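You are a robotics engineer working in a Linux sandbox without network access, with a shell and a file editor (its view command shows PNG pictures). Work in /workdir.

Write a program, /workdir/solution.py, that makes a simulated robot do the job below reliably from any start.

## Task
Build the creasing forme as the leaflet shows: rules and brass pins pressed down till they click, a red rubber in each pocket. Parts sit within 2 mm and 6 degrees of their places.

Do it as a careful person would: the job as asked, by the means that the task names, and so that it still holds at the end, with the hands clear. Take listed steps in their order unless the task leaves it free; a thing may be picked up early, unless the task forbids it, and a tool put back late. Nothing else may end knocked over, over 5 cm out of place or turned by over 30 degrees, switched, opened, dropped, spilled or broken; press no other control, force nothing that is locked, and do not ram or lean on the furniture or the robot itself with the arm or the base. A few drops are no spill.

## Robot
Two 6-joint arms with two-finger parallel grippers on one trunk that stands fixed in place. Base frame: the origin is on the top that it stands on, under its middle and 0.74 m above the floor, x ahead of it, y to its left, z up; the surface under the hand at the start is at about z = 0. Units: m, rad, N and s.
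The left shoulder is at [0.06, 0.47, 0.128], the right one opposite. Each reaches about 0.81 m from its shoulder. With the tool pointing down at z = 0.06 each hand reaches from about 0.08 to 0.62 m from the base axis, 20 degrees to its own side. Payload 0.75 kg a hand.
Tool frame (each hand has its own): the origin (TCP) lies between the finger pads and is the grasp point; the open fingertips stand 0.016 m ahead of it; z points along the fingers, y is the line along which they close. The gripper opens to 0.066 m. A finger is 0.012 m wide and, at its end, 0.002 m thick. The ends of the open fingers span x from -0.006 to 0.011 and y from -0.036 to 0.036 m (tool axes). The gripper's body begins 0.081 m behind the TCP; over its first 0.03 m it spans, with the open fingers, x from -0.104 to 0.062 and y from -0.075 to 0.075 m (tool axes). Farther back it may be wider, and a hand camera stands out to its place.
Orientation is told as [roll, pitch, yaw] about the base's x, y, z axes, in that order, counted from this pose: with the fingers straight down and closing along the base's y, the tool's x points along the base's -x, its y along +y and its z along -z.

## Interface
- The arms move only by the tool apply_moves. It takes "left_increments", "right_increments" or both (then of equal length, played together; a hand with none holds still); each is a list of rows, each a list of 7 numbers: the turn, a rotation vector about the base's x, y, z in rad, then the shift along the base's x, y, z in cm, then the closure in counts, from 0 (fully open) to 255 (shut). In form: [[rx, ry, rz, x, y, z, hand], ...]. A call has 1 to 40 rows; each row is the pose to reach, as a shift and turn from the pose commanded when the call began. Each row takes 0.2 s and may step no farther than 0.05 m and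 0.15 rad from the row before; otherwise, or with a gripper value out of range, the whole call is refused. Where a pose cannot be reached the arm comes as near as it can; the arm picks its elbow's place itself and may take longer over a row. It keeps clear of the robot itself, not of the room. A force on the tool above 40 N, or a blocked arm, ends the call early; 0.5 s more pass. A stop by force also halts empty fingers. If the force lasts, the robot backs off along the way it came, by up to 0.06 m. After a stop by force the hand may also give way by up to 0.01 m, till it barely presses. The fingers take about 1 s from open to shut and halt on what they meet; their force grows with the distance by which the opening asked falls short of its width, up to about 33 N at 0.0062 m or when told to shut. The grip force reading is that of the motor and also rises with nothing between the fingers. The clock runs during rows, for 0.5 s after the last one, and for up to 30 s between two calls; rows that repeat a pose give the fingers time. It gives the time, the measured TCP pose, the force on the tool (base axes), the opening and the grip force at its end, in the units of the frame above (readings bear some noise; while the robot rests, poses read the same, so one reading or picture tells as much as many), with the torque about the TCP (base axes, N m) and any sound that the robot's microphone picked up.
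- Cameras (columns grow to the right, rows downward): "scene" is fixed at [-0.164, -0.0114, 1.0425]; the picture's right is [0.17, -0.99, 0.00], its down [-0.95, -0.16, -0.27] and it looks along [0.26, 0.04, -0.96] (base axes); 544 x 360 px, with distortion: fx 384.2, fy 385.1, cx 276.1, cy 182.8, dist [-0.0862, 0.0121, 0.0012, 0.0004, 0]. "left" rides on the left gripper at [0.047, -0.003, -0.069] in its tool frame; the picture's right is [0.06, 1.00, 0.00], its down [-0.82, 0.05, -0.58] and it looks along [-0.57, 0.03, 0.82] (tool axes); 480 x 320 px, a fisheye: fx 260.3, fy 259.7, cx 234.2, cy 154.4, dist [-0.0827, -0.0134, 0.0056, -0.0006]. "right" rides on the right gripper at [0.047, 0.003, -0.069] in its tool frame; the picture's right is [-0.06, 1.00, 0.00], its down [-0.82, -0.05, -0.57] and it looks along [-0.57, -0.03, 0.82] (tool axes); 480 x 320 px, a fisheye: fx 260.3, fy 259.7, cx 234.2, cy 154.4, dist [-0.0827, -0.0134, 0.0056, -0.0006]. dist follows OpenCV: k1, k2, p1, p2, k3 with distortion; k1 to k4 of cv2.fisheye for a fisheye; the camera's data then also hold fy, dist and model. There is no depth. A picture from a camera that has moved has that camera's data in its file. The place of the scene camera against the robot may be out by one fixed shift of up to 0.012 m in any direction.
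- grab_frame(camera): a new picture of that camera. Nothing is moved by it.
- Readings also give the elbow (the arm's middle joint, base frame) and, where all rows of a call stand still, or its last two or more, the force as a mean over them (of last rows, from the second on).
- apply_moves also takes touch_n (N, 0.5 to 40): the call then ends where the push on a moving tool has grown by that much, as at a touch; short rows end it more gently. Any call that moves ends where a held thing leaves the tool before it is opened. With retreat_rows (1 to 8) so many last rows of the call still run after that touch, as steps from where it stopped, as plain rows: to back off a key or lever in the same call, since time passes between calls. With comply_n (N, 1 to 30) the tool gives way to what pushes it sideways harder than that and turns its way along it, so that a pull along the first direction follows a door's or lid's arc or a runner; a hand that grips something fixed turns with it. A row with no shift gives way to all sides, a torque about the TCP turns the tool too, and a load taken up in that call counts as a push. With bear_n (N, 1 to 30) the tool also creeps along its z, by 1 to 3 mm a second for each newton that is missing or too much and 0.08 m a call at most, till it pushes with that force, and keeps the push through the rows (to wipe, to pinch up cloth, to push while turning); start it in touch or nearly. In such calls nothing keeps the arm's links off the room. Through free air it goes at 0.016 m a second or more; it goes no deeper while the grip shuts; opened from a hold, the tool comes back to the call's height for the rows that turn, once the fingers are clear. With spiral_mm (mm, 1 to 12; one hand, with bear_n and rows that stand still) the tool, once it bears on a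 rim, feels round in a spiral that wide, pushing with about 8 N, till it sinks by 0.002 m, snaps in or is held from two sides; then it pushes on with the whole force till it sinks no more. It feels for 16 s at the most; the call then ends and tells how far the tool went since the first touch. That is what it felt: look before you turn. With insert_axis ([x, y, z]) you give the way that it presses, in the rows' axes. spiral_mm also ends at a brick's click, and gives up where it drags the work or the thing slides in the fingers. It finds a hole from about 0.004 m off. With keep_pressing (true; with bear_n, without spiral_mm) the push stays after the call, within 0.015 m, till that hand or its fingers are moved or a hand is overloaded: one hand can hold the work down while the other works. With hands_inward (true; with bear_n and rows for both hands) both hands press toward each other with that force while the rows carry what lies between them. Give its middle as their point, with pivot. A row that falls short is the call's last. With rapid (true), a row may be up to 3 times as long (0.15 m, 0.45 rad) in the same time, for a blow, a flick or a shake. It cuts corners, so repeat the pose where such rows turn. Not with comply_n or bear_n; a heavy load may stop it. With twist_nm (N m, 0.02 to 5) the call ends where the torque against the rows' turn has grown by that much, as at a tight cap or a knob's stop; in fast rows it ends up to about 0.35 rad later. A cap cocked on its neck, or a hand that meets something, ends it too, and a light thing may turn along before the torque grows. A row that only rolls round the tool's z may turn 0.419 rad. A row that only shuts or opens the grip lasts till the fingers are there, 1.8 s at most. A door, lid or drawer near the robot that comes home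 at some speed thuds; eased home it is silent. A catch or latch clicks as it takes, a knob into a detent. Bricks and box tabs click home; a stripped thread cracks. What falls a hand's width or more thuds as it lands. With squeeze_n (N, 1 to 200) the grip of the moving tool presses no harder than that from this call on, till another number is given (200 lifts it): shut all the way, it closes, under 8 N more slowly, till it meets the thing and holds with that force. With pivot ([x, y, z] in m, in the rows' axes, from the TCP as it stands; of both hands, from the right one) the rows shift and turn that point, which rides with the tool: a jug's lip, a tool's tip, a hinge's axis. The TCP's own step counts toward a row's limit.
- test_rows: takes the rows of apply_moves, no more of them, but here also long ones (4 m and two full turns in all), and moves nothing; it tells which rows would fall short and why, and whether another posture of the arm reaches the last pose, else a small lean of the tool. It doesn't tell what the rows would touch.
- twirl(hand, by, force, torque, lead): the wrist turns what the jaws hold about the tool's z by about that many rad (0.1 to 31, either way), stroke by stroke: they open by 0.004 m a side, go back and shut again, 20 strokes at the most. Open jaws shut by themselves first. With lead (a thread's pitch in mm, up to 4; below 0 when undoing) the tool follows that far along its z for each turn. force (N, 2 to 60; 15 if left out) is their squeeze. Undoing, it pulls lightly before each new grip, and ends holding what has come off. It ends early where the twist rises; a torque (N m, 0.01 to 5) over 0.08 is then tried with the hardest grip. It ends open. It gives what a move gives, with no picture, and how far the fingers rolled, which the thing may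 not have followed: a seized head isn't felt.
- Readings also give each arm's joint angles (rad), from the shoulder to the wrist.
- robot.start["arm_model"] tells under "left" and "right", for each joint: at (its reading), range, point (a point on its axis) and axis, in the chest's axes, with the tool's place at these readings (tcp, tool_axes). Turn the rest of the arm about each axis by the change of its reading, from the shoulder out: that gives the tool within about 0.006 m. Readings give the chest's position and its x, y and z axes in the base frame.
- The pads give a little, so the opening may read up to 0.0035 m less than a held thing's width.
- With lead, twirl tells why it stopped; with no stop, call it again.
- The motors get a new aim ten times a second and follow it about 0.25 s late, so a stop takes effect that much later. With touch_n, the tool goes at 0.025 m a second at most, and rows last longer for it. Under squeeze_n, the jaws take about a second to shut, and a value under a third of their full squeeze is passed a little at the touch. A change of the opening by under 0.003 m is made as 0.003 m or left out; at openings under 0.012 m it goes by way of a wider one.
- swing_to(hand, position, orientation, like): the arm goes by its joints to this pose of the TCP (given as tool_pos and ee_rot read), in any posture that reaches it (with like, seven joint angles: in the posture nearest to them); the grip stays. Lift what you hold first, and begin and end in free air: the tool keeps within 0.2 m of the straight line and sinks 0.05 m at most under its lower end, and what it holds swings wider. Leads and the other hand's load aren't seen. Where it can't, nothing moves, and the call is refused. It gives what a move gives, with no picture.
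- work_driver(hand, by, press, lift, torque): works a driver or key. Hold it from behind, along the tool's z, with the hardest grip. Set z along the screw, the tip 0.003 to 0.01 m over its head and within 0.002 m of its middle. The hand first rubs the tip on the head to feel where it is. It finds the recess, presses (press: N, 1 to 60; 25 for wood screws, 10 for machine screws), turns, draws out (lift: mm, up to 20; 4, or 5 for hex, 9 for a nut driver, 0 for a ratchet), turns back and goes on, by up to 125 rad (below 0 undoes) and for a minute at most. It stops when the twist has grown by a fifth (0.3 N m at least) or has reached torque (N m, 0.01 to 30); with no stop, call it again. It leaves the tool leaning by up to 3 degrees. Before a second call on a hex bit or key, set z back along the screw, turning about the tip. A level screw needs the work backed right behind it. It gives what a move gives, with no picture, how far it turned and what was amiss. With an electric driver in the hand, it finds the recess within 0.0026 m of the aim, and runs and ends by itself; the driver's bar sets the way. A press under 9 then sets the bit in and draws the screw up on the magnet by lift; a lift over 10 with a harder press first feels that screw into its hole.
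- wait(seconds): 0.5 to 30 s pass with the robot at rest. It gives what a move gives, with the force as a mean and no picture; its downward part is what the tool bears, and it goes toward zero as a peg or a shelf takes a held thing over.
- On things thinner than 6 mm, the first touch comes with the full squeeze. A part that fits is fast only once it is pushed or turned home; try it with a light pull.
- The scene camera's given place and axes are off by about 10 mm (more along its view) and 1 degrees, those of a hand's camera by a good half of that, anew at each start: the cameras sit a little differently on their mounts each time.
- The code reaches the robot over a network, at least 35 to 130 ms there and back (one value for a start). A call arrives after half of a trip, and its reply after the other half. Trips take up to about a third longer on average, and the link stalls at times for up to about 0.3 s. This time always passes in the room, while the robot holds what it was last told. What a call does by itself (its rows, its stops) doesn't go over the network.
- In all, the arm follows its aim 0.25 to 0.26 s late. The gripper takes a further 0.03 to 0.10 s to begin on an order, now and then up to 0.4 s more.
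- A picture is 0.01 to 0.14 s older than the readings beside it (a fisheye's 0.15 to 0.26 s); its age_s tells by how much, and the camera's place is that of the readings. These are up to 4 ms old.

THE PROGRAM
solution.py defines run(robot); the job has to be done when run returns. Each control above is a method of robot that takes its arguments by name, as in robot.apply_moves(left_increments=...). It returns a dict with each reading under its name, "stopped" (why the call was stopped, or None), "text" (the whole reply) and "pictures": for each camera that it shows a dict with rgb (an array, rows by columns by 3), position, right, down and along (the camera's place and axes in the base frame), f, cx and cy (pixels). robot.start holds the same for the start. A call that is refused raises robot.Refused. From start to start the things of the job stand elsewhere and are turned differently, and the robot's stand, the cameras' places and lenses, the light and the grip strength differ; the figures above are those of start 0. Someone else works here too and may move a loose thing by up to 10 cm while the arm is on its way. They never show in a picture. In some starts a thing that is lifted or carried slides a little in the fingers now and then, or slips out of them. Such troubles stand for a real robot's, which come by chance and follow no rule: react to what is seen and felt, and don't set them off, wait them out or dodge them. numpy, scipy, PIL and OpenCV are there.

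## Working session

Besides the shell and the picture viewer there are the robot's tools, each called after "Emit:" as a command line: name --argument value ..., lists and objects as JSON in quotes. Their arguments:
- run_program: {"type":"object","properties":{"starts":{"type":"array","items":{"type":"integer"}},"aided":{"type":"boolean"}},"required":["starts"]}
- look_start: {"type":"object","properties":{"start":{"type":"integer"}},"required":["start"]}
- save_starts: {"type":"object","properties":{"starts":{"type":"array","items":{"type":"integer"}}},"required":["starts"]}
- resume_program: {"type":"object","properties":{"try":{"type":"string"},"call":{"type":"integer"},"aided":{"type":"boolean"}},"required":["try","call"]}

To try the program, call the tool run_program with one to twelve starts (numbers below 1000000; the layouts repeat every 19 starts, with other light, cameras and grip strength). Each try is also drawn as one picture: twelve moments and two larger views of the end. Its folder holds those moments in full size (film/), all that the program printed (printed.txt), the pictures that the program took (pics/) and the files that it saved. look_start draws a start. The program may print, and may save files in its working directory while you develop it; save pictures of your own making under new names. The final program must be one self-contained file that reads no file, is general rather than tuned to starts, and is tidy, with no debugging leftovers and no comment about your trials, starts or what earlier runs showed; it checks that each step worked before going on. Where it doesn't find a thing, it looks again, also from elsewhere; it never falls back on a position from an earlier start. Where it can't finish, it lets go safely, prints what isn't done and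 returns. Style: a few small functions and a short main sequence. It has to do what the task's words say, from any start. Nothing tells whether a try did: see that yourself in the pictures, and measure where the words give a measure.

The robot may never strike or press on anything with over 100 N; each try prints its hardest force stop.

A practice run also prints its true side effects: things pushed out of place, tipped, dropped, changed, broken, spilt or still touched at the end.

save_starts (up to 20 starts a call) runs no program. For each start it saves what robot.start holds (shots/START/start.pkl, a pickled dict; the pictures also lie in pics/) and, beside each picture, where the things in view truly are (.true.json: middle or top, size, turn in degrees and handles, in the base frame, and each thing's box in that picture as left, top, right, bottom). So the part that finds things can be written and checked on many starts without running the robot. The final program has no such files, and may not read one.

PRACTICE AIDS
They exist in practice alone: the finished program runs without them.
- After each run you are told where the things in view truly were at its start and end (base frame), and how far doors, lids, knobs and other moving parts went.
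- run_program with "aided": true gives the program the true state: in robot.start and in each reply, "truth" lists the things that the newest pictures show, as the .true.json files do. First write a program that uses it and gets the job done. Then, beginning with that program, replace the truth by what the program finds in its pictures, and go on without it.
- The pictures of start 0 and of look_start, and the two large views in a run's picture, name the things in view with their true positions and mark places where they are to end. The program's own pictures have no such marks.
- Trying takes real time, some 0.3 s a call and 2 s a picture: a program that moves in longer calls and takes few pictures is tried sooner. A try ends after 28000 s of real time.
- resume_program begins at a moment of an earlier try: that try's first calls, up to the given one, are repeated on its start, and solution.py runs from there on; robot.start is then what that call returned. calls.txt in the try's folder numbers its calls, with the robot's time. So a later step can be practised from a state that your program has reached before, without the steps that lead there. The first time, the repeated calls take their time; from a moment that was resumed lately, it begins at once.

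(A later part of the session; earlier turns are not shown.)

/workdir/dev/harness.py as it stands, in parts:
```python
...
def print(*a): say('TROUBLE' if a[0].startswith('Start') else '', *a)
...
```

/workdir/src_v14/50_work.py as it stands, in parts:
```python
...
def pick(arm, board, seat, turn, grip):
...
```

Emit:
run_program --starts '[3822]'

```text
start 3822: the program ran to its end; ended at 1465 s after 1254 calls; force stops 0; side effects: none; picture: runs/059_start3822/film.png
truly, at the start (base frame, m): ejection rubber middle [0.346, 0.154, 0.009], turned 109.0 degrees; ejection rubber middle [0.243, 0.319, 0.009], turned 96.0 degrees; ejection rubber middle [0.293, 0.278, 0.009], turned 122.0 degrees; ejection rubber middle [0.185, 0.473, 0.009], turned 59.0 degrees; long creasing rule middle [0.105, -0.283, 0.022], turned 58.0 degrees; long creasing rule middle [0.125, -0.252, 0.022], turned 58.0 degrees; long creasing rule middle [0.144, -0.222, 0.022], turned 58.0 degrees; long creasing rule middle [0.163, -0.192, 0.022], turned 58.0 degrees; medium creasing rule middle [0.095, 0.236, 0.022], turned 85.0 degrees; medium creasing rule middle [0.059, 0.239, 0.022], turned 85.0 degrees; medium creasing rule middle [0.023, 0.243, 0.022], turned 85.0 degrees; medium creasing rule middle [-0.013, 0.246, 0.022], turned 85.0 degrees; short creasing rule middle [0.101, 0.31, 0.022], turned 85.0 degrees; short creasing rule middle [0.066, 0.313, 0.022], turned 85.0 degrees; short creasing rule middle [0.03, 0.316, 0.022], turned 85.0 degrees; short creasing rule middle [-0.006, 0.32, 0.022], turned 85.0 degrees
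truly, at the end (base frame, m): ejection rubber middle [0.175, 0.12, 0.021], turned 90.0 degrees; ejection rubber middle [0.175, -0.03, 0.021], turned 90.0 degrees; ejection rubber middle [0.175, 0.07, 0.021], turned 90.0 degrees; ejection rubber middle [0.175, 0.02, 0.021], turned 89.0 degrees; long creasing rule middle [0.175, 0.1, 0.017], turned -90.0 degrees; long creasing rule middle [0.175, 0.04, 0.017], turned -90.0 degrees; long creasing rule middle [0.175, 0.0, 0.017], turned -90.0 degrees; long creasing rule middle [0.175, -0.06, 0.017], turned -90.0 degrees; medium creasing rule middle [0.09, -0.03, 0.017], turned 90.0 degrees; medium creasing rule middle [0.128, -0.03, 0.017], turned 90.0 degrees; medium creasing rule middle [0.222, 0.07, 0.017], turned 90.0 degrees; medium creasing rule middle [0.26, 0.07, 0.017], turned 90.0 degrees; short creasing rule middle [0.222, 0.02, 0.017], turned 90.0 degrees; short creasing rule middle [0.128, 0.02, 0.017], turned 90.0 degrees; short creasing rule middle [0.128, 0.12, 0.017], turned -90.0 degrees; brass lay pin middle [0.263, 0.14, 0.017], turned 79.0 degrees
The forme is built.
```

Emit:
run_program --starts '[5700,5701,5702,5703,5704,5705,5706,5707,5708,5709,5710,5711]'

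```text
start 5700: the program ran to its end; ended at 1361 s after 1232 calls; force stops 0; side effects: none; picture: runs/060_start5700/film.png
truly, at the start (base frame, m): ejection rubber middle [0.04, -0.094, 0.009], turned -118.0 degrees; ejection rubber middle [0.039, -0.155, 0.009], turned -115.0 degrees; ejection rubber middle [-0.01, -0.278, 0.009], turned -51.0 degrees; ejection rubber middle [-0.005, -0.334, 0.009], turned -84.0 degrees; long creasing rule middle [0.297, 0.363, 0.022], turned -99.0 degrees; long creasing rule middle [0.292, 0.327, 0.022], turned -99.0 degrees; long creasing rule middle [0.286, 0.291, 0.022], turned -99.0 degrees; long creasing rule middle [0.281, 0.256, 0.022], turned -99.0 degrees; medium creasing rule middle [0.209, -0.238, 0.022], turned -108.0 degrees; medium creasing rule middle [0.243, -0.25, 0.022], turned -108.0 degrees; medium creasing rule middle [0.277, -0.261, 0.022], turned -108.0 degrees; medium creasing rule middle [0.312, -0.272, 0.022], turned -108.0 degrees; short creasing rule middle [0.186, -0.309, 0.022], turned -108.0 degrees; short creasing rule middle [0.22, -0.32, 0.022], turned -108.0 degrees; short creasing rule middle [0.254, -0.331, 0.022], turned -108.0 degrees; short creasing rule middle [0.289, -0.342, 0.022], turned -108.0 degrees
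truly, at the end (base frame, m): ejection rubber middle [0.175, -0.07, 0.021], turned 90.0 degrees; ejection rubber middle [0.175, 0.08, 0.021], turned -90.0 degrees; ejection rubber middle [0.175, 0.03, 0.021], turned -90.0 degrees; ejection rubber middle [0.175, -0.02, 0.021], turned 89.0 degrees; long creasing rule middle [0.175, 0.01, 0.017], turned -90.0 degrees; long creasing rule middle [0.175, -0.05, 0.017], turned -90.0 degrees; long creasing rule middle [0.175, 0.05, 0.017], turned -90.0 degrees; long creasing rule middle [0.175, 0.11, 0.017], turned -90.0 degrees; medium creasing rule middle [0.09, -0.02, 0.017], turned -90.0 degrees; medium creasing rule middle [0.26, 0.08, 0.017], turned -90.0 degrees; medium creasing rule middle [0.222, 0.08, 0.017], turned -90.0 degrees; medium creasing rule middle [0.128, -0.02, 0.017], turned 90.0 degrees; short creasing rule middle [0.128, 0.03, 0.017], turned -90.0 degrees; short creasing rule middle [0.222, -0.07, 0.017], turned -90.0 degrees; short creasing rule middle [0.222, 0.03, 0.017], turned -90.0 degrees; short creasing rule middle [0.128, -0.07, 0.017], turned -90.0 degrees
The forme is built.

start 5701: the program ran to its end; ended at 1540 s after 1390 calls; force stops 0; side effects: none; picture: runs/060_start5701/film.png
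truly, at the start (base frame, m): ejection rubber middle [0.032, -0.115, 0.009], turned -63.0 degrees; ejection rubber middle [0.002, -0.272, 0.009], turned -66.0 degrees; ejection rubber middle [0.073, -0.222, 0.009], turned -53.0 degrees; ejection rubber middle [0.061, -0.329, 0.009], turned -67.0 degrees; long creasing rule middle [0.202, 0.383, 0.022], turned -54.0 degrees; long creasing rule middle [0.223, 0.354, 0.022], turned -54.0 degrees; long creasing rule middle [0.244, 0.325, 0.022], turned -54.0 degrees; long creasing rule middle [0.266, 0.296, 0.022], turned -54.0 degrees; medium creasing rule middle [0.176, -0.31, 0.022], turned -68.0 degrees; medium creasing rule middle [0.209, -0.297, 0.022], turned -68.0 degrees; medium creasing rule middle [0.242, -0.283, 0.022], turned -68.0 degrees; medium creasing rule middle [0.276, -0.27, 0.022], turned -68.0 degrees; short creasing rule middle [0.204, -0.379, 0.022], turned -68.0 degrees; short creasing rule middle [0.237, -0.365, 0.022], turned -68.0 degrees; short creasing rule middle [0.27, -0.352, 0.022], turned -68.0 degrees; short creasing rule middle [0.304, -0.338, 0.022], turned -68.0 degrees
truly, at the end (base frame, m): ejection rubber middle [0.175, 0.08, 0.021], turned -90.0 degrees; ejection rubber middle [0.175, 0.03, 0.021], turned -90.0 degrees; ejection rubber middle [0.175, -0.02, 0.021], turned -90.0 degrees; ejection rubber middle [0.175, -0.07, 0.021], turned -90.0 degrees; long creasing rule middle [0.175, 0.11, 0.017], turned -90.0 degrees; long creasing rule middle [0.175, -0.05, 0.017], turned -90.0 degrees; long creasing rule middle [0.175, 0.01, 0.017], turned -90.0 degrees; long creasing rule middle [0.175, 0.05, 0.017], turned -90.0 degrees; medium creasing rule middle [0.222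, 0.08, 0.017], turned -90.0 degrees; medium creasing rule middle [0.09, -0.02, 0.017], turned -90.0 degrees; medium creasing rule middle [0.26, 0.08, 0.017], turned -90.0 degrees; medium creasing rule middle [0.128, -0.02, 0.017], turned -90.0 degrees; short creasing rule middle [0.222, 0.03, 0.017], turned -90.0 degrees; short creasing rule middle [0.128, -0.07, 0.017], turned -91.0 degrees; short creasing rule middle [0.222, -0.07, 0.017], turned -90.0 degrees; brass lay pin middle [0.087, 0.095, 0.018], turned -75.0 degrees
The forme is built.

start 5702: the program ran to its end; ended at 1282 s after 1205 calls; force stops 0; side effects: none; picture: runs/060_start5702/film.png
truly, at the start (base frame, m): ejection rubber middle [0.091, -0.15, 0.009], turned -55.0 degrees; ejection rubber middle [0.017, -0.121, 0.009], turned -69.0 degrees; ejection rubber middle [0.017, -0.198, 0.009], turned -85.0 degrees; ejection rubber middle [0.09, -0.276, 0.009], turned -62.0 degrees; long creasing rule middle [0.169, 0.337, 0.022], turned -65.0 degrees; long creasing rule middle [0.184, 0.305, 0.022], turned -65.0 degrees; long creasing rule middle [0.199, 0.272, 0.022], turned -65.0 degrees; long creasing rule middle [0.214, 0.239, 0.022], turned -65.0 degrees; medium creasing rule middle [0.15, -0.26, 0.022], turned -79.0 degrees; medium creasing rule middle [0.186, -0.253, 0.022], turned -79.0 degrees; medium creasing rule middle [0.221, -0.246, 0.022], turned -79.0 degrees; medium creasing rule middle [0.256, -0.239, 0.022], turned -79.0 degrees; short creasing rule middle [0.165, -0.332, 0.022], turned -79.0 degrees; short creasing rule middle [0.2, -0.325, 0.022], turned -79.0 degrees; short creasing rule middle [0.236, -0.318, 0.022], turned -79.0 degrees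; short creasing rule middle [0.271, -0.311, 0.022], turned -79.0 degrees
truly, at the end (base frame, m): ejection rubber middle [0.175, 0.08, 0.021], turned -90.0 degrees; ejection rubber middle [0.175, -0.02, 0.021], turned -90.0 degrees; ejection rubber middle [0.175, -0.07, 0.021], turned 90.0 degrees; ejection rubber middle [0.175, 0.03, 0.021], turned -91.0 degrees; long creasing rule middle [0.175, -0.05, 0.017], turned -90.0 degrees; long creasing rule middle [0.175, 0.01, 0.017], turned -90.0 degrees; long creasing rule middle [0.175, 0.05, 0.017], turned -90.0 degrees; long creasing rule middle [0.175, 0.11, 0.017], turned -90.0 degrees; medium creasing rule middle [0.09, -0.02, 0.017], turned -90.0 degrees; medium creasing rule middle [0.26, 0.08, 0.017], turned -90.0 degrees; medium creasing rule middle [0.222, 0.08, 0.017], turned -90.0 degrees; medium creasing rule middle [0.128, -0.02, 0.017], turned -90.0 degrees; short creasing rule middle [0.128, 0.03, 0.017], turned -90.0 degrees; short creasing rule middle [0.222, -0.07, 0.017], turned -90.0 degrees; short creasing rule middle [0.222, 0.03, 0.017], turned -90.0 degrees; short creasing rule middle [0.128, -0.07, 0.017], turned -90.0 degrees
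The forme is built.

start 5703: the program ran to its end; ended at 1300 s after 1145 calls; force stops 0; side effects: none; picture: runs/060_start5703/film.png
truly, at the start (base frame, m): ejection rubber middle [0.346, 0.154, 0.009], turned 109.0 degrees; ejection rubber middle [0.243, 0.319, 0.009], turned 96.0 degrees; ejection rubber middle [0.293, 0.278, 0.009], turned 122.0 degrees; ejection rubber middle [0.185, 0.473, 0.009], turned 59.0 degrees; long creasing rule middle [0.105, -0.283, 0.022], turned 58.0 degrees; long creasing rule middle [0.125, -0.252, 0.022], turned 58.0 degrees; long creasing rule middle [0.144, -0.222, 0.022], turned 58.0 degrees; long creasing rule middle [0.163, -0.192, 0.022], turned 58.0 degrees; medium creasing rule middle [0.095, 0.236, 0.022], turned 85.0 degrees; medium creasing rule middle [0.059, 0.239, 0.022], turned 85.0 degrees; medium creasing rule middle [0.023, 0.243, 0.022], turned 85.0 degrees; medium creasing rule middle [-0.013, 0.246, 0.022], turned 85.0 degrees; short creasing rule middle [0.101, 0.31, 0.022], turned 85.0 degrees; short creasing rule middle [-0.006, 0.32, 0.022], turned 85.0 degrees; brass lay pin middle [0.175, -0.317, 0.022], turned 58.0 degrees; brass lay pin middle [0.199, -0.279, 0.022], turned 58.0 degrees
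truly, at the end (base frame, m): ejection rubber middle [0.175, -0.03, 0.021], turned 90.0 degrees; ejection rubber middle [0.175, 0.02, 0.021], turned 90.0 degrees; ejection rubber middle [0.175, 0.07, 0.021], turned 90.0 degrees; ejection rubber middle [0.175, 0.12, 0.021], turned 90.0 degrees; long creasing rule middle [0.175, 0.1, 0.017], turned -90.0 degrees; long creasing rule middle [0.175, 0.04, 0.017], turned -90.0 degrees; long creasing rule middle [0.175, 0.0, 0.017], turned -90.0 degrees; long creasing rule middle [0.175, -0.06, 0.017], turned -90.0 degrees; medium creasing rule middle [0.09, -0.03, 0.017], turned 90.0 degrees; short creasing rule middle [0.222, 0.02, 0.017], turned 90.0 degrees; brass lay pin middle [0.157, 0.159, 0.018], turned 62.0 degrees; brass lay pin middle [0.263, -0.045, 0.018], turned 64.0 degrees; tea tube middle [0.27, -0.761, 0.027], turned 88.0 degrees; long rule holder middle [0.153, -0.247, 0.009], turned 58.0 degrees; little tea carton middle [0.19, -0.761, 0.027], turned 87.0 degrees; short rule holder middle [0.044, 0.277, 0.009], turned 85.0 degrees
Starting afresh: stopped in row 5 (left hand): the held thing left the tool; the commanded pose is now the measured one.
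The forme is built.

start 5704: the program ran to its end; ended at 1516 s after 1341 calls; force stops 0; side effects: none; picture: runs/060_start5704/film.png
truly, at the start (base frame, m): ejection rubber middle [0.033, -0.192, 0.009], turned -88.0 degrees; ejection rubber middle [0.018, -0.126, 0.009], turned -62.0 degrees; ejection rubber middle [-0.014, -0.268, 0.009], turned -74.0 degrees; ejection rubber middle [0.039, -0.286, 0.009], turned -104.0 degrees; long creasing rule middle [0.291, 0.296, 0.022], turned -87.0 degrees; long creasing rule middle [0.293, 0.26, 0.022], turned -87.0 degrees; long creasing rule middle [0.295, 0.224, 0.022], turned -87.0 degrees; long creasing rule middle [0.297, 0.188, 0.022], turned -87.0 degrees; medium creasing rule middle [0.176, -0.223, 0.022], turned -119.0 degrees; medium creasing rule middle [0.207, -0.24, 0.022], turned -119.0 degrees; medium creasing rule middle [0.239, -0.258, 0.022], turned -119.0 degrees; medium creasing rule middle [0.27, -0.275, 0.022], turned -119.0 degrees; short creasing rule middle [0.14, -0.288, 0.022], turned -119.0 degrees; short creasing rule middle [0.171, -0.305, 0.022], turned -119.0 degrees; short creasing rule middle [0.203, -0.322, 0.022], turned -119.0 degrees; short creasing rule middle [0.234, -0.34, 0.022], turned -119.0 degrees
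truly, at the end (base frame, m): ejection rubber middle [0.175, 0.03, 0.021], turned 90.0 degrees; ejection rubber middle [0.175, 0.08, 0.021], turned -90.0 degrees; ejection rubber middle [0.175, -0.07, 0.021], turned -90.0 degrees; ejection rubber middle [0.175, -0.02, 0.021], turned 90.0 degrees; long creasing rule middle [0.175, -0.05, 0.017], turned -90.0 degrees; long creasing rule middle [0.175, 0.11, 0.017], turned 90.0 degrees; long creasing rule middle [0.175, 0.01, 0.017], turned 90.0 degrees; long creasing rule middle [0.175, 0.05, 0.017], turned 90.0 degrees; medium creasing rule middle [0.128, -0.02, 0.017], turned -90.0 degrees; medium creasing rule middle [0.26, 0.08, 0.017], turned -90.0 degrees; medium creasing rule middle [0.222, 0.08, 0.017], turned -90.0 degrees; medium creasing rule middle [0.09, -0.02, 0.017], turned -90.0 degrees; short creasing rule middle [0.222, -0.07, 0.017], turned -90.0 degrees; short creasing rule middle [0.128, -0.07, 0.017], turned -90.0 degrees; short creasing rule middle [0.222, 0.03, 0.017], turned -90.0 degrees; short creasing rule middle [0.128, 0.03, 0.017], turned -90.0 degrees
Starting afresh: the rubber was not seen.
The forme is built.

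start 5705: the program ran to its end; ended at 1891 s after 1858 calls; force stops 1, the hardest at 40 N; side effects: none; picture: runs/060_start5705/film.png
truly, at the start (base frame, m): ejection rubber middle [0.562, 0.158, 0.009], turned 129.0 degrees; ejection rubber middle [0.562, 0.217, 0.009], turned 102.0 degrees; ejection rubber middle [0.598, 0.274, 0.009], turned 126.0 degrees; ejection rubber middle [0.541, 0.373, 0.009], turned 103.0 degrees; long creasing rule middle [0.36, -0.373, 0.022], turned 72.0 degrees; long creasing rule middle [0.371, -0.338, 0.022], turned 72.0 degrees; long creasing rule middle [0.382, -0.304, 0.022], turned 72.0 degrees; long creasing rule middle [0.393, -0.27, 0.022], turned 72.0 degrees; medium creasing rule middle [0.455, 0.27, 0.022], turned 89.0 degrees; medium creasing rule middle [0.419, 0.27, 0.022], turned 89.0 degrees; medium creasing rule middle [0.383, 0.271, 0.022], turned 89.0 degrees; medium creasing rule middle [0.347, 0.272, 0.022], turned 89.0 degrees; short creasing rule middle [0.457, 0.344, 0.022], turned 89.0 degrees; short creasing rule middle [0.421, 0.344, 0.022], turned 89.0 degrees; short creasing rule middle [0.385, 0.345, 0.022], turned 89.0 degrees; short creasing rule middle [0.349, 0.346, 0.022], turned 89.0 degrees
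truly, at the end (base frame, m): ejection rubber middle [0.425, -0.08, 0.021], turned 90.0 degrees; ejection rubber middle [0.425, -0.03, 0.021], turned 90.0 degrees; ejection rubber middle [0.425, 0.07, 0.021], turned 90.0 degrees; ejection rubber middle [0.425, 0.02, 0.021], turned 90.0 degrees; long creasing rule middle [0.425, 0.05, 0.017], turned -90.0 degrees; long creasing rule middle [0.425, -0.01, 0.017], turned -90.0 degrees; long creasing rule middle [0.425, -0.05, 0.017], turned 90.0 degrees; long creasing rule middle [0.425, -0.11, 0.017], turned 90.0 degrees; medium creasing rule middle [0.378, -0.08, 0.017], turned 90.0 degrees; medium creasing rule middle [0.472, 0.02, 0.017], turned 90.0 degrees; medium creasing rule middle [0.51, 0.02, 0.017], turned -90.0 degrees; medium creasing rule middle [0.34, -0.08, 0.017], turned 90.0 degrees; short creasing rule middle [0.378, -0.03, 0.017], turned 90.0 degrees; short creasing rule middle [0.378, 0.07, 0.017], turned 90.0 degrees; short creasing rule middle [0.472, 0.07, 0.017], turned 90.0 degrees; short creasing rule middle [0.472, -0.03, 0.017], turned 90.0 degrees
Starting afresh: the rubber was not seen.
The forme is built.

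start 5706: the program ran to its end; ended at 1282 s after 1080 calls; force stops 0; side effects: none; picture: runs/060_start5706/film.png
truly, at the start (base frame, m): ejection rubber middle [0.067, -0.202, 0.009], turned -47.0 degrees; ejection rubber middle [0.097, -0.158, 0.009], turned -113.0 degrees; ejection rubber middle [0.008, -0.242, 0.009], turned -37.0 degrees; ejection rubber middle [0.093, -0.26, 0.009], turned -103.0 degrees; long creasing rule middle [0.222, 0.39, 0.022], turned -76.0 degrees; long creasing rule middle [0.231, 0.355, 0.022], turned -76.0 degrees; long creasing rule middle [0.239, 0.32, 0.022], turned -76.0 degrees; long creasing rule middle [0.248, 0.285, 0.022], turned -76.0 degrees; medium creasing rule middle [0.211, -0.226, 0.022], turned -105.0 degrees; medium creasing rule middle [0.245, -0.235, 0.022], turned -105.0 degrees; medium creasing rule middle [0.28, -0.245, 0.022], turned -105.0 degrees; medium creasing rule middle [0.315, -0.254, 0.022], turned -105.0 degrees; short creasing rule middle [0.191, -0.298, 0.022], turned -105.0 degrees; short creasing rule middle [0.226, -0.307, 0.022], turned -105.0 degrees; short creasing rule middle [0.261, -0.316, 0.022], turned -105.0 degrees; short creasing rule middle [0.296, -0.326, 0.022], turned -105.0 degrees
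truly, at the end (base frame, m): ejection rubber middle [0.175, 0.03, 0.021], turned -90.0 degrees; ejection rubber middle [0.175, 0.08, 0.021], turned -90.0 degrees; ejection rubber middle [0.175, -0.07, 0.021], turned -90.0 degrees; ejection rubber middle [0.175, -0.02, 0.021], turned 90.0 degrees; long creasing rule middle [0.175, -0.05, 0.017], turned -90.0 degrees; long creasing rule middle [0.175, 0.01, 0.017], turned -90.0 degrees; long creasing rule middle [0.175, 0.05, 0.017], turned -90.0 degrees; long creasing rule middle [0.175, 0.11, 0.017], turned -90.0 degrees; medium creasing rule middle [0.222, 0.08, 0.017], turned -90.0 degrees; medium creasing rule middle [0.26, 0.08, 0.017], turned -90.0 degrees; medium creasing rule middle [0.09, -0.02, 0.017], turned -90.0 degrees; medium creasing rule middle [0.128, -0.02, 0.017], turned 90.0 degrees; short creasing rule middle [0.222, 0.03, 0.017], turned -90.0 degrees; short creasing rule middle [0.128, -0.07, 0.017], turned -90.0 degrees; short creasing rule middle [0.222, -0.07, 0.017], turned -90.0 degrees; short creasing rule middle [0.128, 0.03, 0.017], turned -90.0 degrees
The forme is built.

start 5707: the program ran to its end; ended at 1470 s after 1322 calls; force stops 0; side effects: none; picture: runs/060_start5707/film.png
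truly, at the start (base frame, m): ejection rubber middle [0.068, -0.207, 0.009], turned -115.0 degrees; ejection rubber middle [0.007, -0.247, 0.009], turned -67.0 degrees; ejection rubber middle [0.019, -0.319, 0.009], turned -107.0 degrees; ejection rubber middle [0.136, -0.281, 0.009], turned -110.0 degrees; long creasing rule middle [0.265, 0.387, 0.022], turned -76.0 degrees; long creasing rule middle [0.274, 0.352, 0.022], turned -76.0 degrees; long creasing rule middle [0.282, 0.317, 0.022], turned -76.0 degrees; long creasing rule middle [0.291, 0.282, 0.022], turned -76.0 degrees; medium creasing rule middle [0.196, -0.257, 0.022], turned -88.0 degrees; medium creasing rule middle [0.232, -0.256, 0.022], turned -88.0 degrees; medium creasing rule middle [0.268, -0.254, 0.022], turned -88.0 degrees; medium creasing rule middle [0.304, -0.253, 0.022], turned -88.0 degrees; short creasing rule middle [0.199, -0.331, 0.022], turned -88.0 degrees; short creasing rule middle [0.235, -0.33, 0.022], turned -88.0 degrees; short creasing rule middle [0.271, -0.328, 0.022], turned -88.0 degrees; short creasing rule middle [0.307, -0.327, 0.022], turned -88.0 degrees
truly, at the end (base frame, m): ejection rubber middle [0.175, -0.02, 0.021], turned -90.0 degrees; ejection rubber middle [0.175, -0.07, 0.021], turned -90.0 degrees; ejection rubber middle [0.175, 0.08, 0.021], turned 90.0 degrees; long creasing rule middle [0.175, -0.05, 0.017], turned -90.0 degrees; long creasing rule middle [0.175, 0.11, 0.017], turned 90.0 degrees; medium creasing rule middle [0.26, 0.08, 0.017], turned -90.0 degrees; medium creasing rule middle [0.09, -0.02, 0.017], turned -90.0 degrees; medium creasing rule middle [0.222, 0.08, 0.017], turned -90.0 degrees; medium creasing rule middle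 [0.128, -0.02, 0.017], turned 90.0 degrees; short creasing rule middle [0.222, 0.03, 0.017], turned -90.0 degrees; short creasing rule middle [0.128, -0.07, 0.017], turned -90.0 degrees; short creasing rule middle [0.222, -0.07, 0.017], turned -91.0 degrees; brass lay pin middle [0.193, -0.109, 0.018], turned 169.0 degrees; brass lay pin middle [0.087, -0.09, 0.018], turned 127.0 degrees; brass lay pin middle [0.087, 0.095, 0.017], turned -100.0 degrees; long rule holder middle [0.257, 0.331, 0.009], turned -76.0 degrees
Starting afresh: the brass pin was not gripped.
The forme is built.

start 5708: the program ran to its end; ended at 1337 s after 1253 calls; force stops 0; side effects: none; picture: runs/060_start5708/film.png
truly, at the start (base frame, m): ejection rubber middle [-0.002, -0.167, 0.009], turned -61.0 degrees; ejection rubber middle [0.017, -0.253, 0.009], turned -126.0 degrees; ejection rubber middle [0.003, -0.297, 0.009], turned -104.0 degrees; ejection rubber middle [0.124, -0.249, 0.009], turned -115.0 degrees; long creasing rule middle [0.203, 0.369, 0.022], turned -64.0 degrees; long creasing rule middle [0.218, 0.336, 0.022], turned -64.0 degrees; long creasing rule middle [0.234, 0.304, 0.022], turned -64.0 degrees; long creasing rule middle [0.249, 0.271, 0.022], turned -64.0 degrees; medium creasing rule middle [0.235, -0.243, 0.022], turned -121.0 degrees; medium creasing rule middle [0.266, -0.262, 0.022], turned -121.0 degrees; medium creasing rule middle [0.297, -0.28, 0.022], turned -121.0 degrees; medium creasing rule middle [0.328, -0.298, 0.022], turned -121.0 degrees; short creasing rule middle [0.197, -0.307, 0.022], turned -121.0 degrees; short creasing rule middle [0.228, -0.325, 0.022], turned -121.0 degrees; short creasing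 rule middle [0.259, -0.344, 0.022], turned -121.0 degrees; short creasing rule middle [0.29, -0.362, 0.022], turned -121.0 degrees
truly, at the end (base frame, m): ejection rubber middle [0.175, 0.03, 0.021], turned -90.0 degrees; ejection rubber middle [0.175, -0.02, 0.021], turned 90.0 degrees; ejection rubber middle [0.175, -0.07, 0.021], turned 90.0 degrees; ejection rubber middle [0.175, 0.08, 0.021], turned -90.0 degrees; long creasing rule middle [0.175, 0.11, 0.017], turned -90.0 degrees; long creasing rule middle [0.175, -0.05, 0.017], turned -90.0 degrees; long creasing rule middle [0.175, 0.01, 0.017], turned -90.0 degrees; long creasing rule middle [0.175, 0.05, 0.017], turned -90.0 degrees; medium creasing rule middle [0.26, 0.08, 0.017], turned -90.0 degrees; medium creasing rule middle [0.222, 0.08, 0.017], turned -90.0 degrees; medium creasing rule middle [0.128, -0.02, 0.017], turned -90.0 degrees; medium creasing rule middle [0.09, -0.02, 0.017], turned -90.0 degrees; short creasing rule middle [0.222, -0.07, 0.017], turned -90.0 degrees; short creasing rule middle [0.128, 0.03, 0.017], turned -90.0 degrees; short creasing rule middle [0.222, 0.03, 0.017], turned -90.0 degrees; short creasing rule middle [0.128, -0.07, 0.017], turned -90.0 degrees
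The forme is built.

start 5709: the program ran to its end; ended at 1541 s after 1511 calls; force stops 0; side effects: none; picture: runs/060_start5709/film.png
truly, at the start (base frame, m): ejection rubber middle [0.01, -0.209, 0.009], turned -45.0 degrees; ejection rubber middle [0.002, -0.273, 0.009], turned -115.0 degrees; ejection rubber middle [0.082, -0.282, 0.009], turned -68.0 degrees; ejection rubber middle [0.067, -0.353, 0.009], turned -113.0 degrees; long creasing rule middle [0.29, 0.354, 0.022], turned -116.0 degrees; long creasing rule middle [0.275, 0.322, 0.022], turned -116.0 degrees; long creasing rule middle [0.259, 0.289, 0.022], turned -116.0 degrees; long creasing rule middle [0.244, 0.257, 0.022], turned -116.0 degrees; medium creasing rule middle [0.154, -0.224, 0.022], turned -98.0 degrees; medium creasing rule middle [0.19, -0.229, 0.022], turned -98.0 degrees; medium creasing rule middle [0.226, -0.234, 0.022], turned -98.0 degrees; medium creasing rule middle [0.261, -0.239, 0.022], turned -98.0 degrees; short creasing rule middle [0.144, -0.297, 0.022], turned -98.0 degrees; short creasing rule middle [0.18, -0.302, 0.022], turned -98.0 degrees; short creasing rule middle [0.216, -0.307, 0.022], turned -98.0 degrees; short creasing rule middle [0.251, -0.312, 0.022], turned -98.0 degrees
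truly, at the end (base frame, m): ejection rubber middle [0.175, 0.03, 0.021], turned -90.0 degrees; ejection rubber middle [0.175, -0.02, 0.021], turned 90.0 degrees; ejection rubber middle [0.175, 0.08, 0.021], turned -90.0 degrees; ejection rubber middle [0.175, -0.07, 0.021], turned 90.0 degrees; long creasing rule middle [0.175, 0.11, 0.017], turned -90.0 degrees; long creasing rule middle [0.175, 0.05, 0.017], turned -90.0 degrees; long creasing rule middle [0.175, 0.01, 0.017], turned -90.0 degrees; long creasing rule middle [0.175, -0.05, 0.017], turned -90.0 degrees; medium creasing rule middle [0.26, 0.08, 0.017], turned -90.0 degrees; medium creasing rule middle [0.222, 0.08, 0.017], turned -90.0 degrees; medium creasing rule middle [0.128, -0.02, 0.017], turned -90.0 degrees; medium creasing rule middle [0.09, -0.02, 0.017], turned -90.0 degrees; short creasing rule middle [0.128, -0.07, 0.017], turned -90.0 degrees; short creasing rule middle [0.222, -0.07, 0.017], turned -90.0 degrees; short creasing rule middle [0.222, 0.03, 0.017], turned -90.0 degrees; brass lay pin middle [0.087, 0.095, 0.017], turned -170.0 degrees
The forme is built.

start 5710: the program ran to its end; ended at 1442 s after 1341 calls; force stops 0; side effects: none; picture: runs/060_start5710/film.png
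truly, at the start (base frame, m): ejection rubber middle [0.01, -0.221, 0.009], turned -114.0 degrees; ejection rubber middle [0.142, -0.185, 0.009], turned -132.0 degrees; ejection rubber middle [0.043, -0.31, 0.009], turned -79.0 degrees; ejection rubber middle [0.122, -0.261, 0.009], turned -100.0 degrees; long creasing rule middle [0.218, 0.372, 0.022], turned -72.0 degrees; long creasing rule middle [0.229, 0.338, 0.022], turned -72.0 degrees; long creasing rule middle [0.24, 0.303, 0.022], turned -72.0 degrees; long creasing rule middle [0.251, 0.269, 0.022], turned -72.0 degrees; medium creasing rule middle [0.243, -0.26, 0.022], turned -100.0 degrees; medium creasing rule middle [0.279, -0.266, 0.022], turned -100.0 degrees; medium creasing rule middle [0.314, -0.272, 0.022], turned -100.0 degrees; medium creasing rule middle [0.35, -0.278, 0.022], turned -100.0 degrees; short creasing rule middle [0.231, -0.332, 0.022], turned -100.0 degrees; short creasing rule middle [0.266, -0.339, 0.022], turned -100.0 degrees; short creasing rule middle [0.302, -0.345, 0.022], turned -100.0 degrees; short creasing rule middle [0.337, -0.351, 0.022], turned -100.0 degrees
truly, at the end (base frame, m): ejection rubber middle [0.175, -0.02, 0.021], turned 90.0 degrees; ejection rubber middle [0.175, 0.03, 0.021], turned 90.0 degrees; ejection rubber middle [0.175, -0.07, 0.021], turned -90.0 degrees; ejection rubber middle [0.175, 0.08, 0.021], turned -90.0 degrees; long creasing rule middle [0.175, -0.05, 0.017], turned -90.0 degrees; long creasing rule middle [0.175, 0.01, 0.017], turned -90.0 degrees; long creasing rule middle [0.175, 0.05, 0.017], turned -90.0 degrees; long creasing rule middle [0.175, 0.11, 0.017], turned -90.0 degrees; medium creasing rule middle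 [0.09, -0.02, 0.017], turned -90.0 degrees; medium creasing rule middle [0.26, 0.08, 0.017], turned -90.0 degrees; medium creasing rule middle [0.222, 0.08, 0.017], turned -90.0 degrees; medium creasing rule middle [0.128, -0.02, 0.017], turned 90.0 degrees; short creasing rule middle [0.222, -0.07, 0.017], turned -90.0 degrees; short creasing rule middle [0.128, -0.07, 0.017], turned -90.0 degrees; short creasing rule middle [0.128, 0.03, 0.017], turned -90.0 degrees; short creasing rule middle [0.222, 0.03, 0.017], turned -90.0 degrees
The forme is built.

start 5711: the program ran to its end; ended at 1438 s after 1364 calls; force stops 0; side effects: none; picture: runs/060_start5711/film.png
truly, at the start (base frame, m): ejection rubber middle [0.101, -0.204, 0.009], turned -60.0 degrees; ejection rubber middle [0.159, -0.235, 0.009], turned -128.0 degrees; ejection rubber middle [0.135, -0.281, 0.009], turned -47.0 degrees; ejection rubber middle [0.075, -0.255, 0.009], turned -57.0 degrees; long creasing rule middle [0.249, 0.337, 0.022], turned -50.0 degrees; long creasing rule middle [0.272, 0.31, 0.022], turned -50.0 degrees; long creasing rule middle [0.295, 0.282, 0.022], turned -50.0 degrees; long creasing rule middle [0.318, 0.255, 0.022], turned -50.0 degrees; medium creasing rule middle [0.24, -0.216, 0.022], turned -92.0 degrees; medium creasing rule middle [0.276, -0.217, 0.022], turned -92.0 degrees; medium creasing rule middle [0.312, -0.218, 0.022], turned -92.0 degrees; medium creasing rule middle [0.348, -0.219, 0.022], turned -92.0 degrees; short creasing rule middle [0.237, -0.289, 0.022], turned -92.0 degrees; short creasing rule middle [0.273, -0.291, 0.022], turned -92.0 degrees; short creasing rule middle [0.309, -0.292, 0.022],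 turned -92.0 degrees; short creasing rule middle [0.345, -0.293, 0.022], turned -92.0 degrees
truly, at the end (base frame, m): ejection rubber middle [0.175, -0.07, 0.021], turned -90.0 degrees; ejection rubber middle [0.175, 0.08, 0.021], turned -90.0 degrees; ejection rubber middle [0.175, 0.03, 0.021], turned -90.0 degrees; ejection rubber middle [0.175, -0.02, 0.021], turned -90.0 degrees; long creasing rule middle [0.175, -0.05, 0.017], turned -90.0 degrees; long creasing rule middle [0.175, 0.01, 0.017], turned -90.0 degrees; long creasing rule middle [0.175, 0.05, 0.017], turned -90.0 degrees; long creasing rule middle [0.175, 0.11, 0.017], turned 90.0 degrees; medium creasing rule middle [0.26, 0.08, 0.017], turned -90.0 degrees; medium creasing rule middle [0.222, 0.08, 0.017], turned -90.0 degrees; medium creasing rule middle [0.09, -0.02, 0.017], turned -90.0 degrees; medium creasing rule middle [0.128, -0.02, 0.017], turned -90.0 degrees; short creasing rule middle [0.222, 0.03, 0.017], turned -90.0 degrees; short creasing rule middle [0.222, -0.07, 0.017], turned -90.0 degrees; short creasing rule middle [0.128, 0.03, 0.017], turned 90.0 degrees; short creasing rule middle [0.128, -0.07, 0.017], turned 90.0 degrees
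The forme is built.
```

```bash
cd /workdir && cp solution.py final_v2.py && cat dev/ends.py && python3 dev/ends.py 060 && cat runs/060_*/printed.txt | sort | uniq -c
```

```text
"""Crops of the forme in the last film frame of each try: python3 dev/ends.py RUN"""
import sys,glob,cv2,numpy as np
T=[]
for d in sorted(glob.glob(f'runs/{sys.argv[1]}_start*')):
    a=cv2.imread(sorted(glob.glob(d+'/film/*.png'))[-1]); first=cv2.imread(sorted(glob.glob(d+'/film/*.png'))[0])
    red=lambda i:(i[...,2]>1.9*i[...,1].astype(float))&(i[...,2]>90)
    m=cv2.GaussianBlur(np.float32(red(a)&~cv2.dilate(np.uint8(red(first)),np.ones((5,5))).astype(bool)),(0,0),25); y,x=np.unravel_index(m.argmax(),m.shape)
    c=cv2.resize(cv2.getRectSubPix(a,(200,140),(float(x),float(y))),(426,298),interpolation=cv2.INTER_CUBIC)
    cv2.putText(c,d.split('start')[1],(4,16),0,.6,(255,255,255),2); T.append(c)
while len(T)%3: T.append(T[0]*0)
cv2.imwrite('/tmp/v.png',np.vstack([np.hstack(T[k:k+3]) for k in range(0,len(T),3)]))
      1 Starting afresh: stopped in row 5 (left hand): the held thing left the tool; the commanded pose is now the measured one.
      1 Starting afresh: the brass pin was not gripped.
      2 Starting afresh: the rubber was not seen.
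     12 The forme is built.
```

View /tmp/v.png

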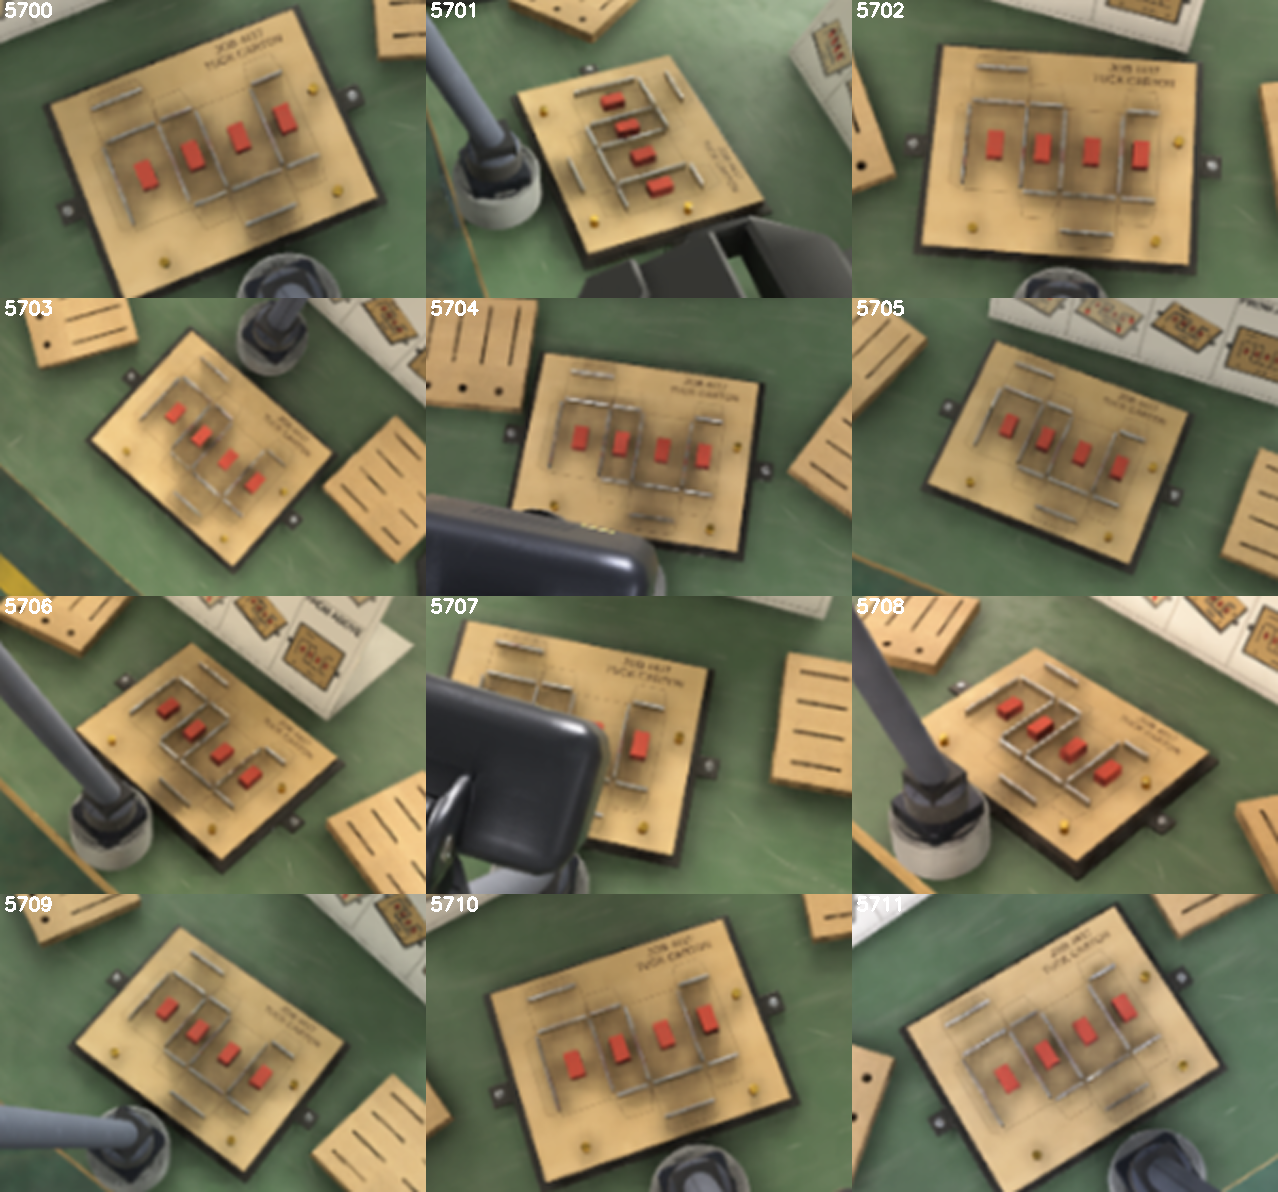

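```bash
cd /workdir && python3 - <<'EOF'
import glob,cv2,numpy as np
rows=[]
for s in (5707,5703):
    P=sorted(glob.glob(f'runs/060_start{s}/pics/*.png'),key=lambda p:int(p.split('/')[-1].split('_')[0]))
    P=[p for p in P if 'scene' not in p]
    F=sorted(glob.glob(f'runs/060_start{s}/film/*.png'))
    print(s,len(P),P[-1],F[-2:])
    ims=[cv2.resize(cv2.imread(p),(480,320)) for p in (P[-14],P[-1],F[-1])]
    rows.append(np.hstack(ims))
cv2.imwrite('/tmp/v.png',np.vstack(rows))
EOF
grep -n -i "left the tool\|thud\|pop" runs/060_start5703/calls.txt | cut -c1-200 | head; head -3 runs/060_start5703/calls.txt | cut -c1-200; for d in runs/060_*; do echo $d $(grep -c -i "snap" $d/calls.txt) $(grep -c -i "thud" $d/calls.txt); done
```

```text
5707 488 runs/060_start5707/pics/1366_left.png ['runs/060_start5707/film/10_1211s.png', 'runs/060_start5707/film/11_1470s.png']
5703 410 runs/060_start5703/pics/1184_right.png ['runs/060_start5703/film/10_1154s.png', 'runs/060_start5703/film/11_1300s.png']
1 2.4 s apply_moves
2 5.6 s apply_moves
3 5.7 s grab_frame
runs/060_start5700 0 0
runs/060_start5701 0 0
runs/060_start5702 0 0
runs/060_start5703 0 0
runs/060_start5704 0 0
runs/060_start5705 0 0
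runs/060_start5706 0 0
runs/060_start5707 0 0
runs/060_start5708 0 0
runs/060_start5709 0 0
runs/060_start5710 0 0
runs/060_start5711 0 0
```

View /tmp/v.png

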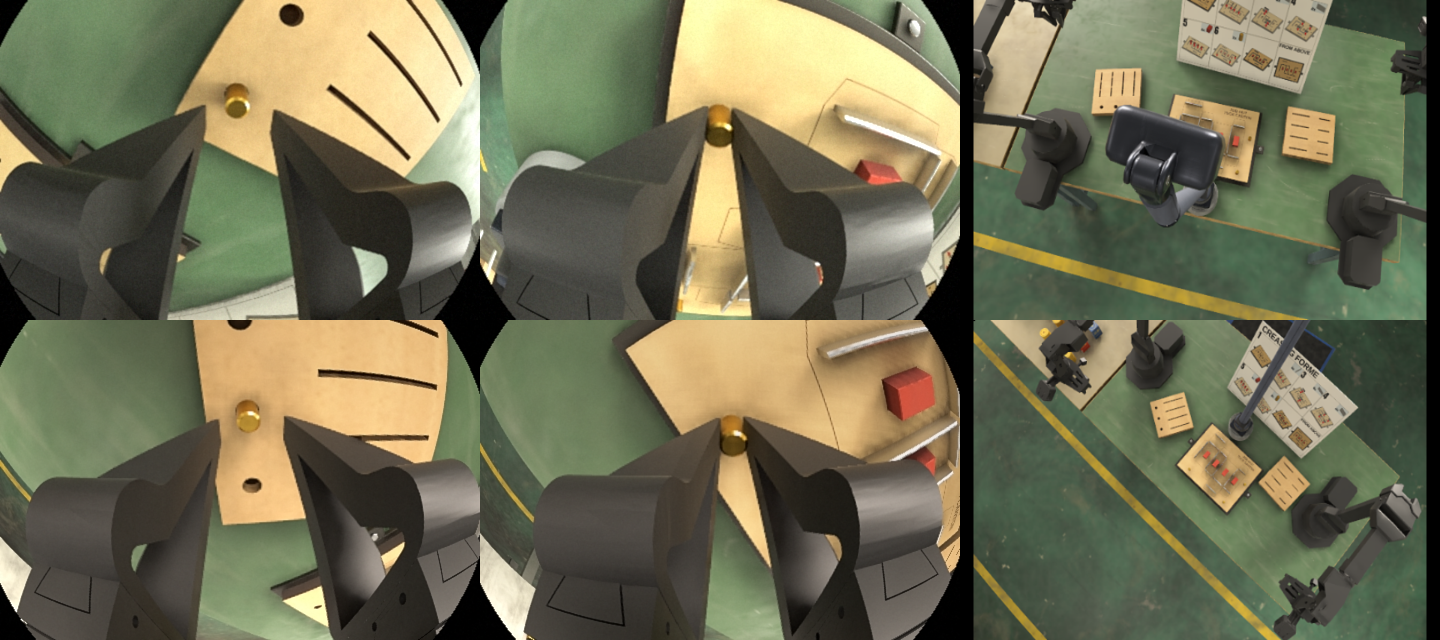

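```bash
cd /workdir && python3 - <<'EOF'
import glob,cv2,numpy as np
rows=[]
for s in (5707,5703):
    P=sorted(glob.glob(f'runs/060_start{s}/pics/*.png'),key=lambda p:int(p.split('/')[-1].split('_')[0]))
    P=[p for p in P if 'scene' not in p][-85:]
    def score(p):
        i=cv2.imread(p).astype(float); m=np.uint8((i[...,2]>1.9*i[...,1])&(i[...,2]>70)&(i[...,0]>0.6*i[...,1]))
        n,_,st,_=cv2.connectedComponentsWithStats(m); a=sorted(st[1:,4],reverse=True)
        return sum(np.sqrt(min(x,700)) for x in a[:4] if x>30)
    S=sorted(P,key=score,reverse=True); pick=[]
    for p in S:
        k=int(p.split('/')[-1].split('_')[0])
        if all(abs(k-int(q.split('/')[-1].split('_')[0]))>25 for q in pick): pick.append(p)
    print(pick[:3]); rows.append(np.hstack([cv2.imread(p) for p in pick[:3]]))
cv2.imwrite('/tmp/v.png',np.vstack(rows))
EOF
```

```text
['runs/060_start5707/pics/1122_right.png', 'runs/060_start5707/pics/1308_right.png', 'runs/060_start5707/pics/1344_left.png']
['runs/060_start5703/pics/938_left.png', 'runs/060_start5703/pics/1033_left.png', 'runs/060_start5703/pics/1111_left.png']
```

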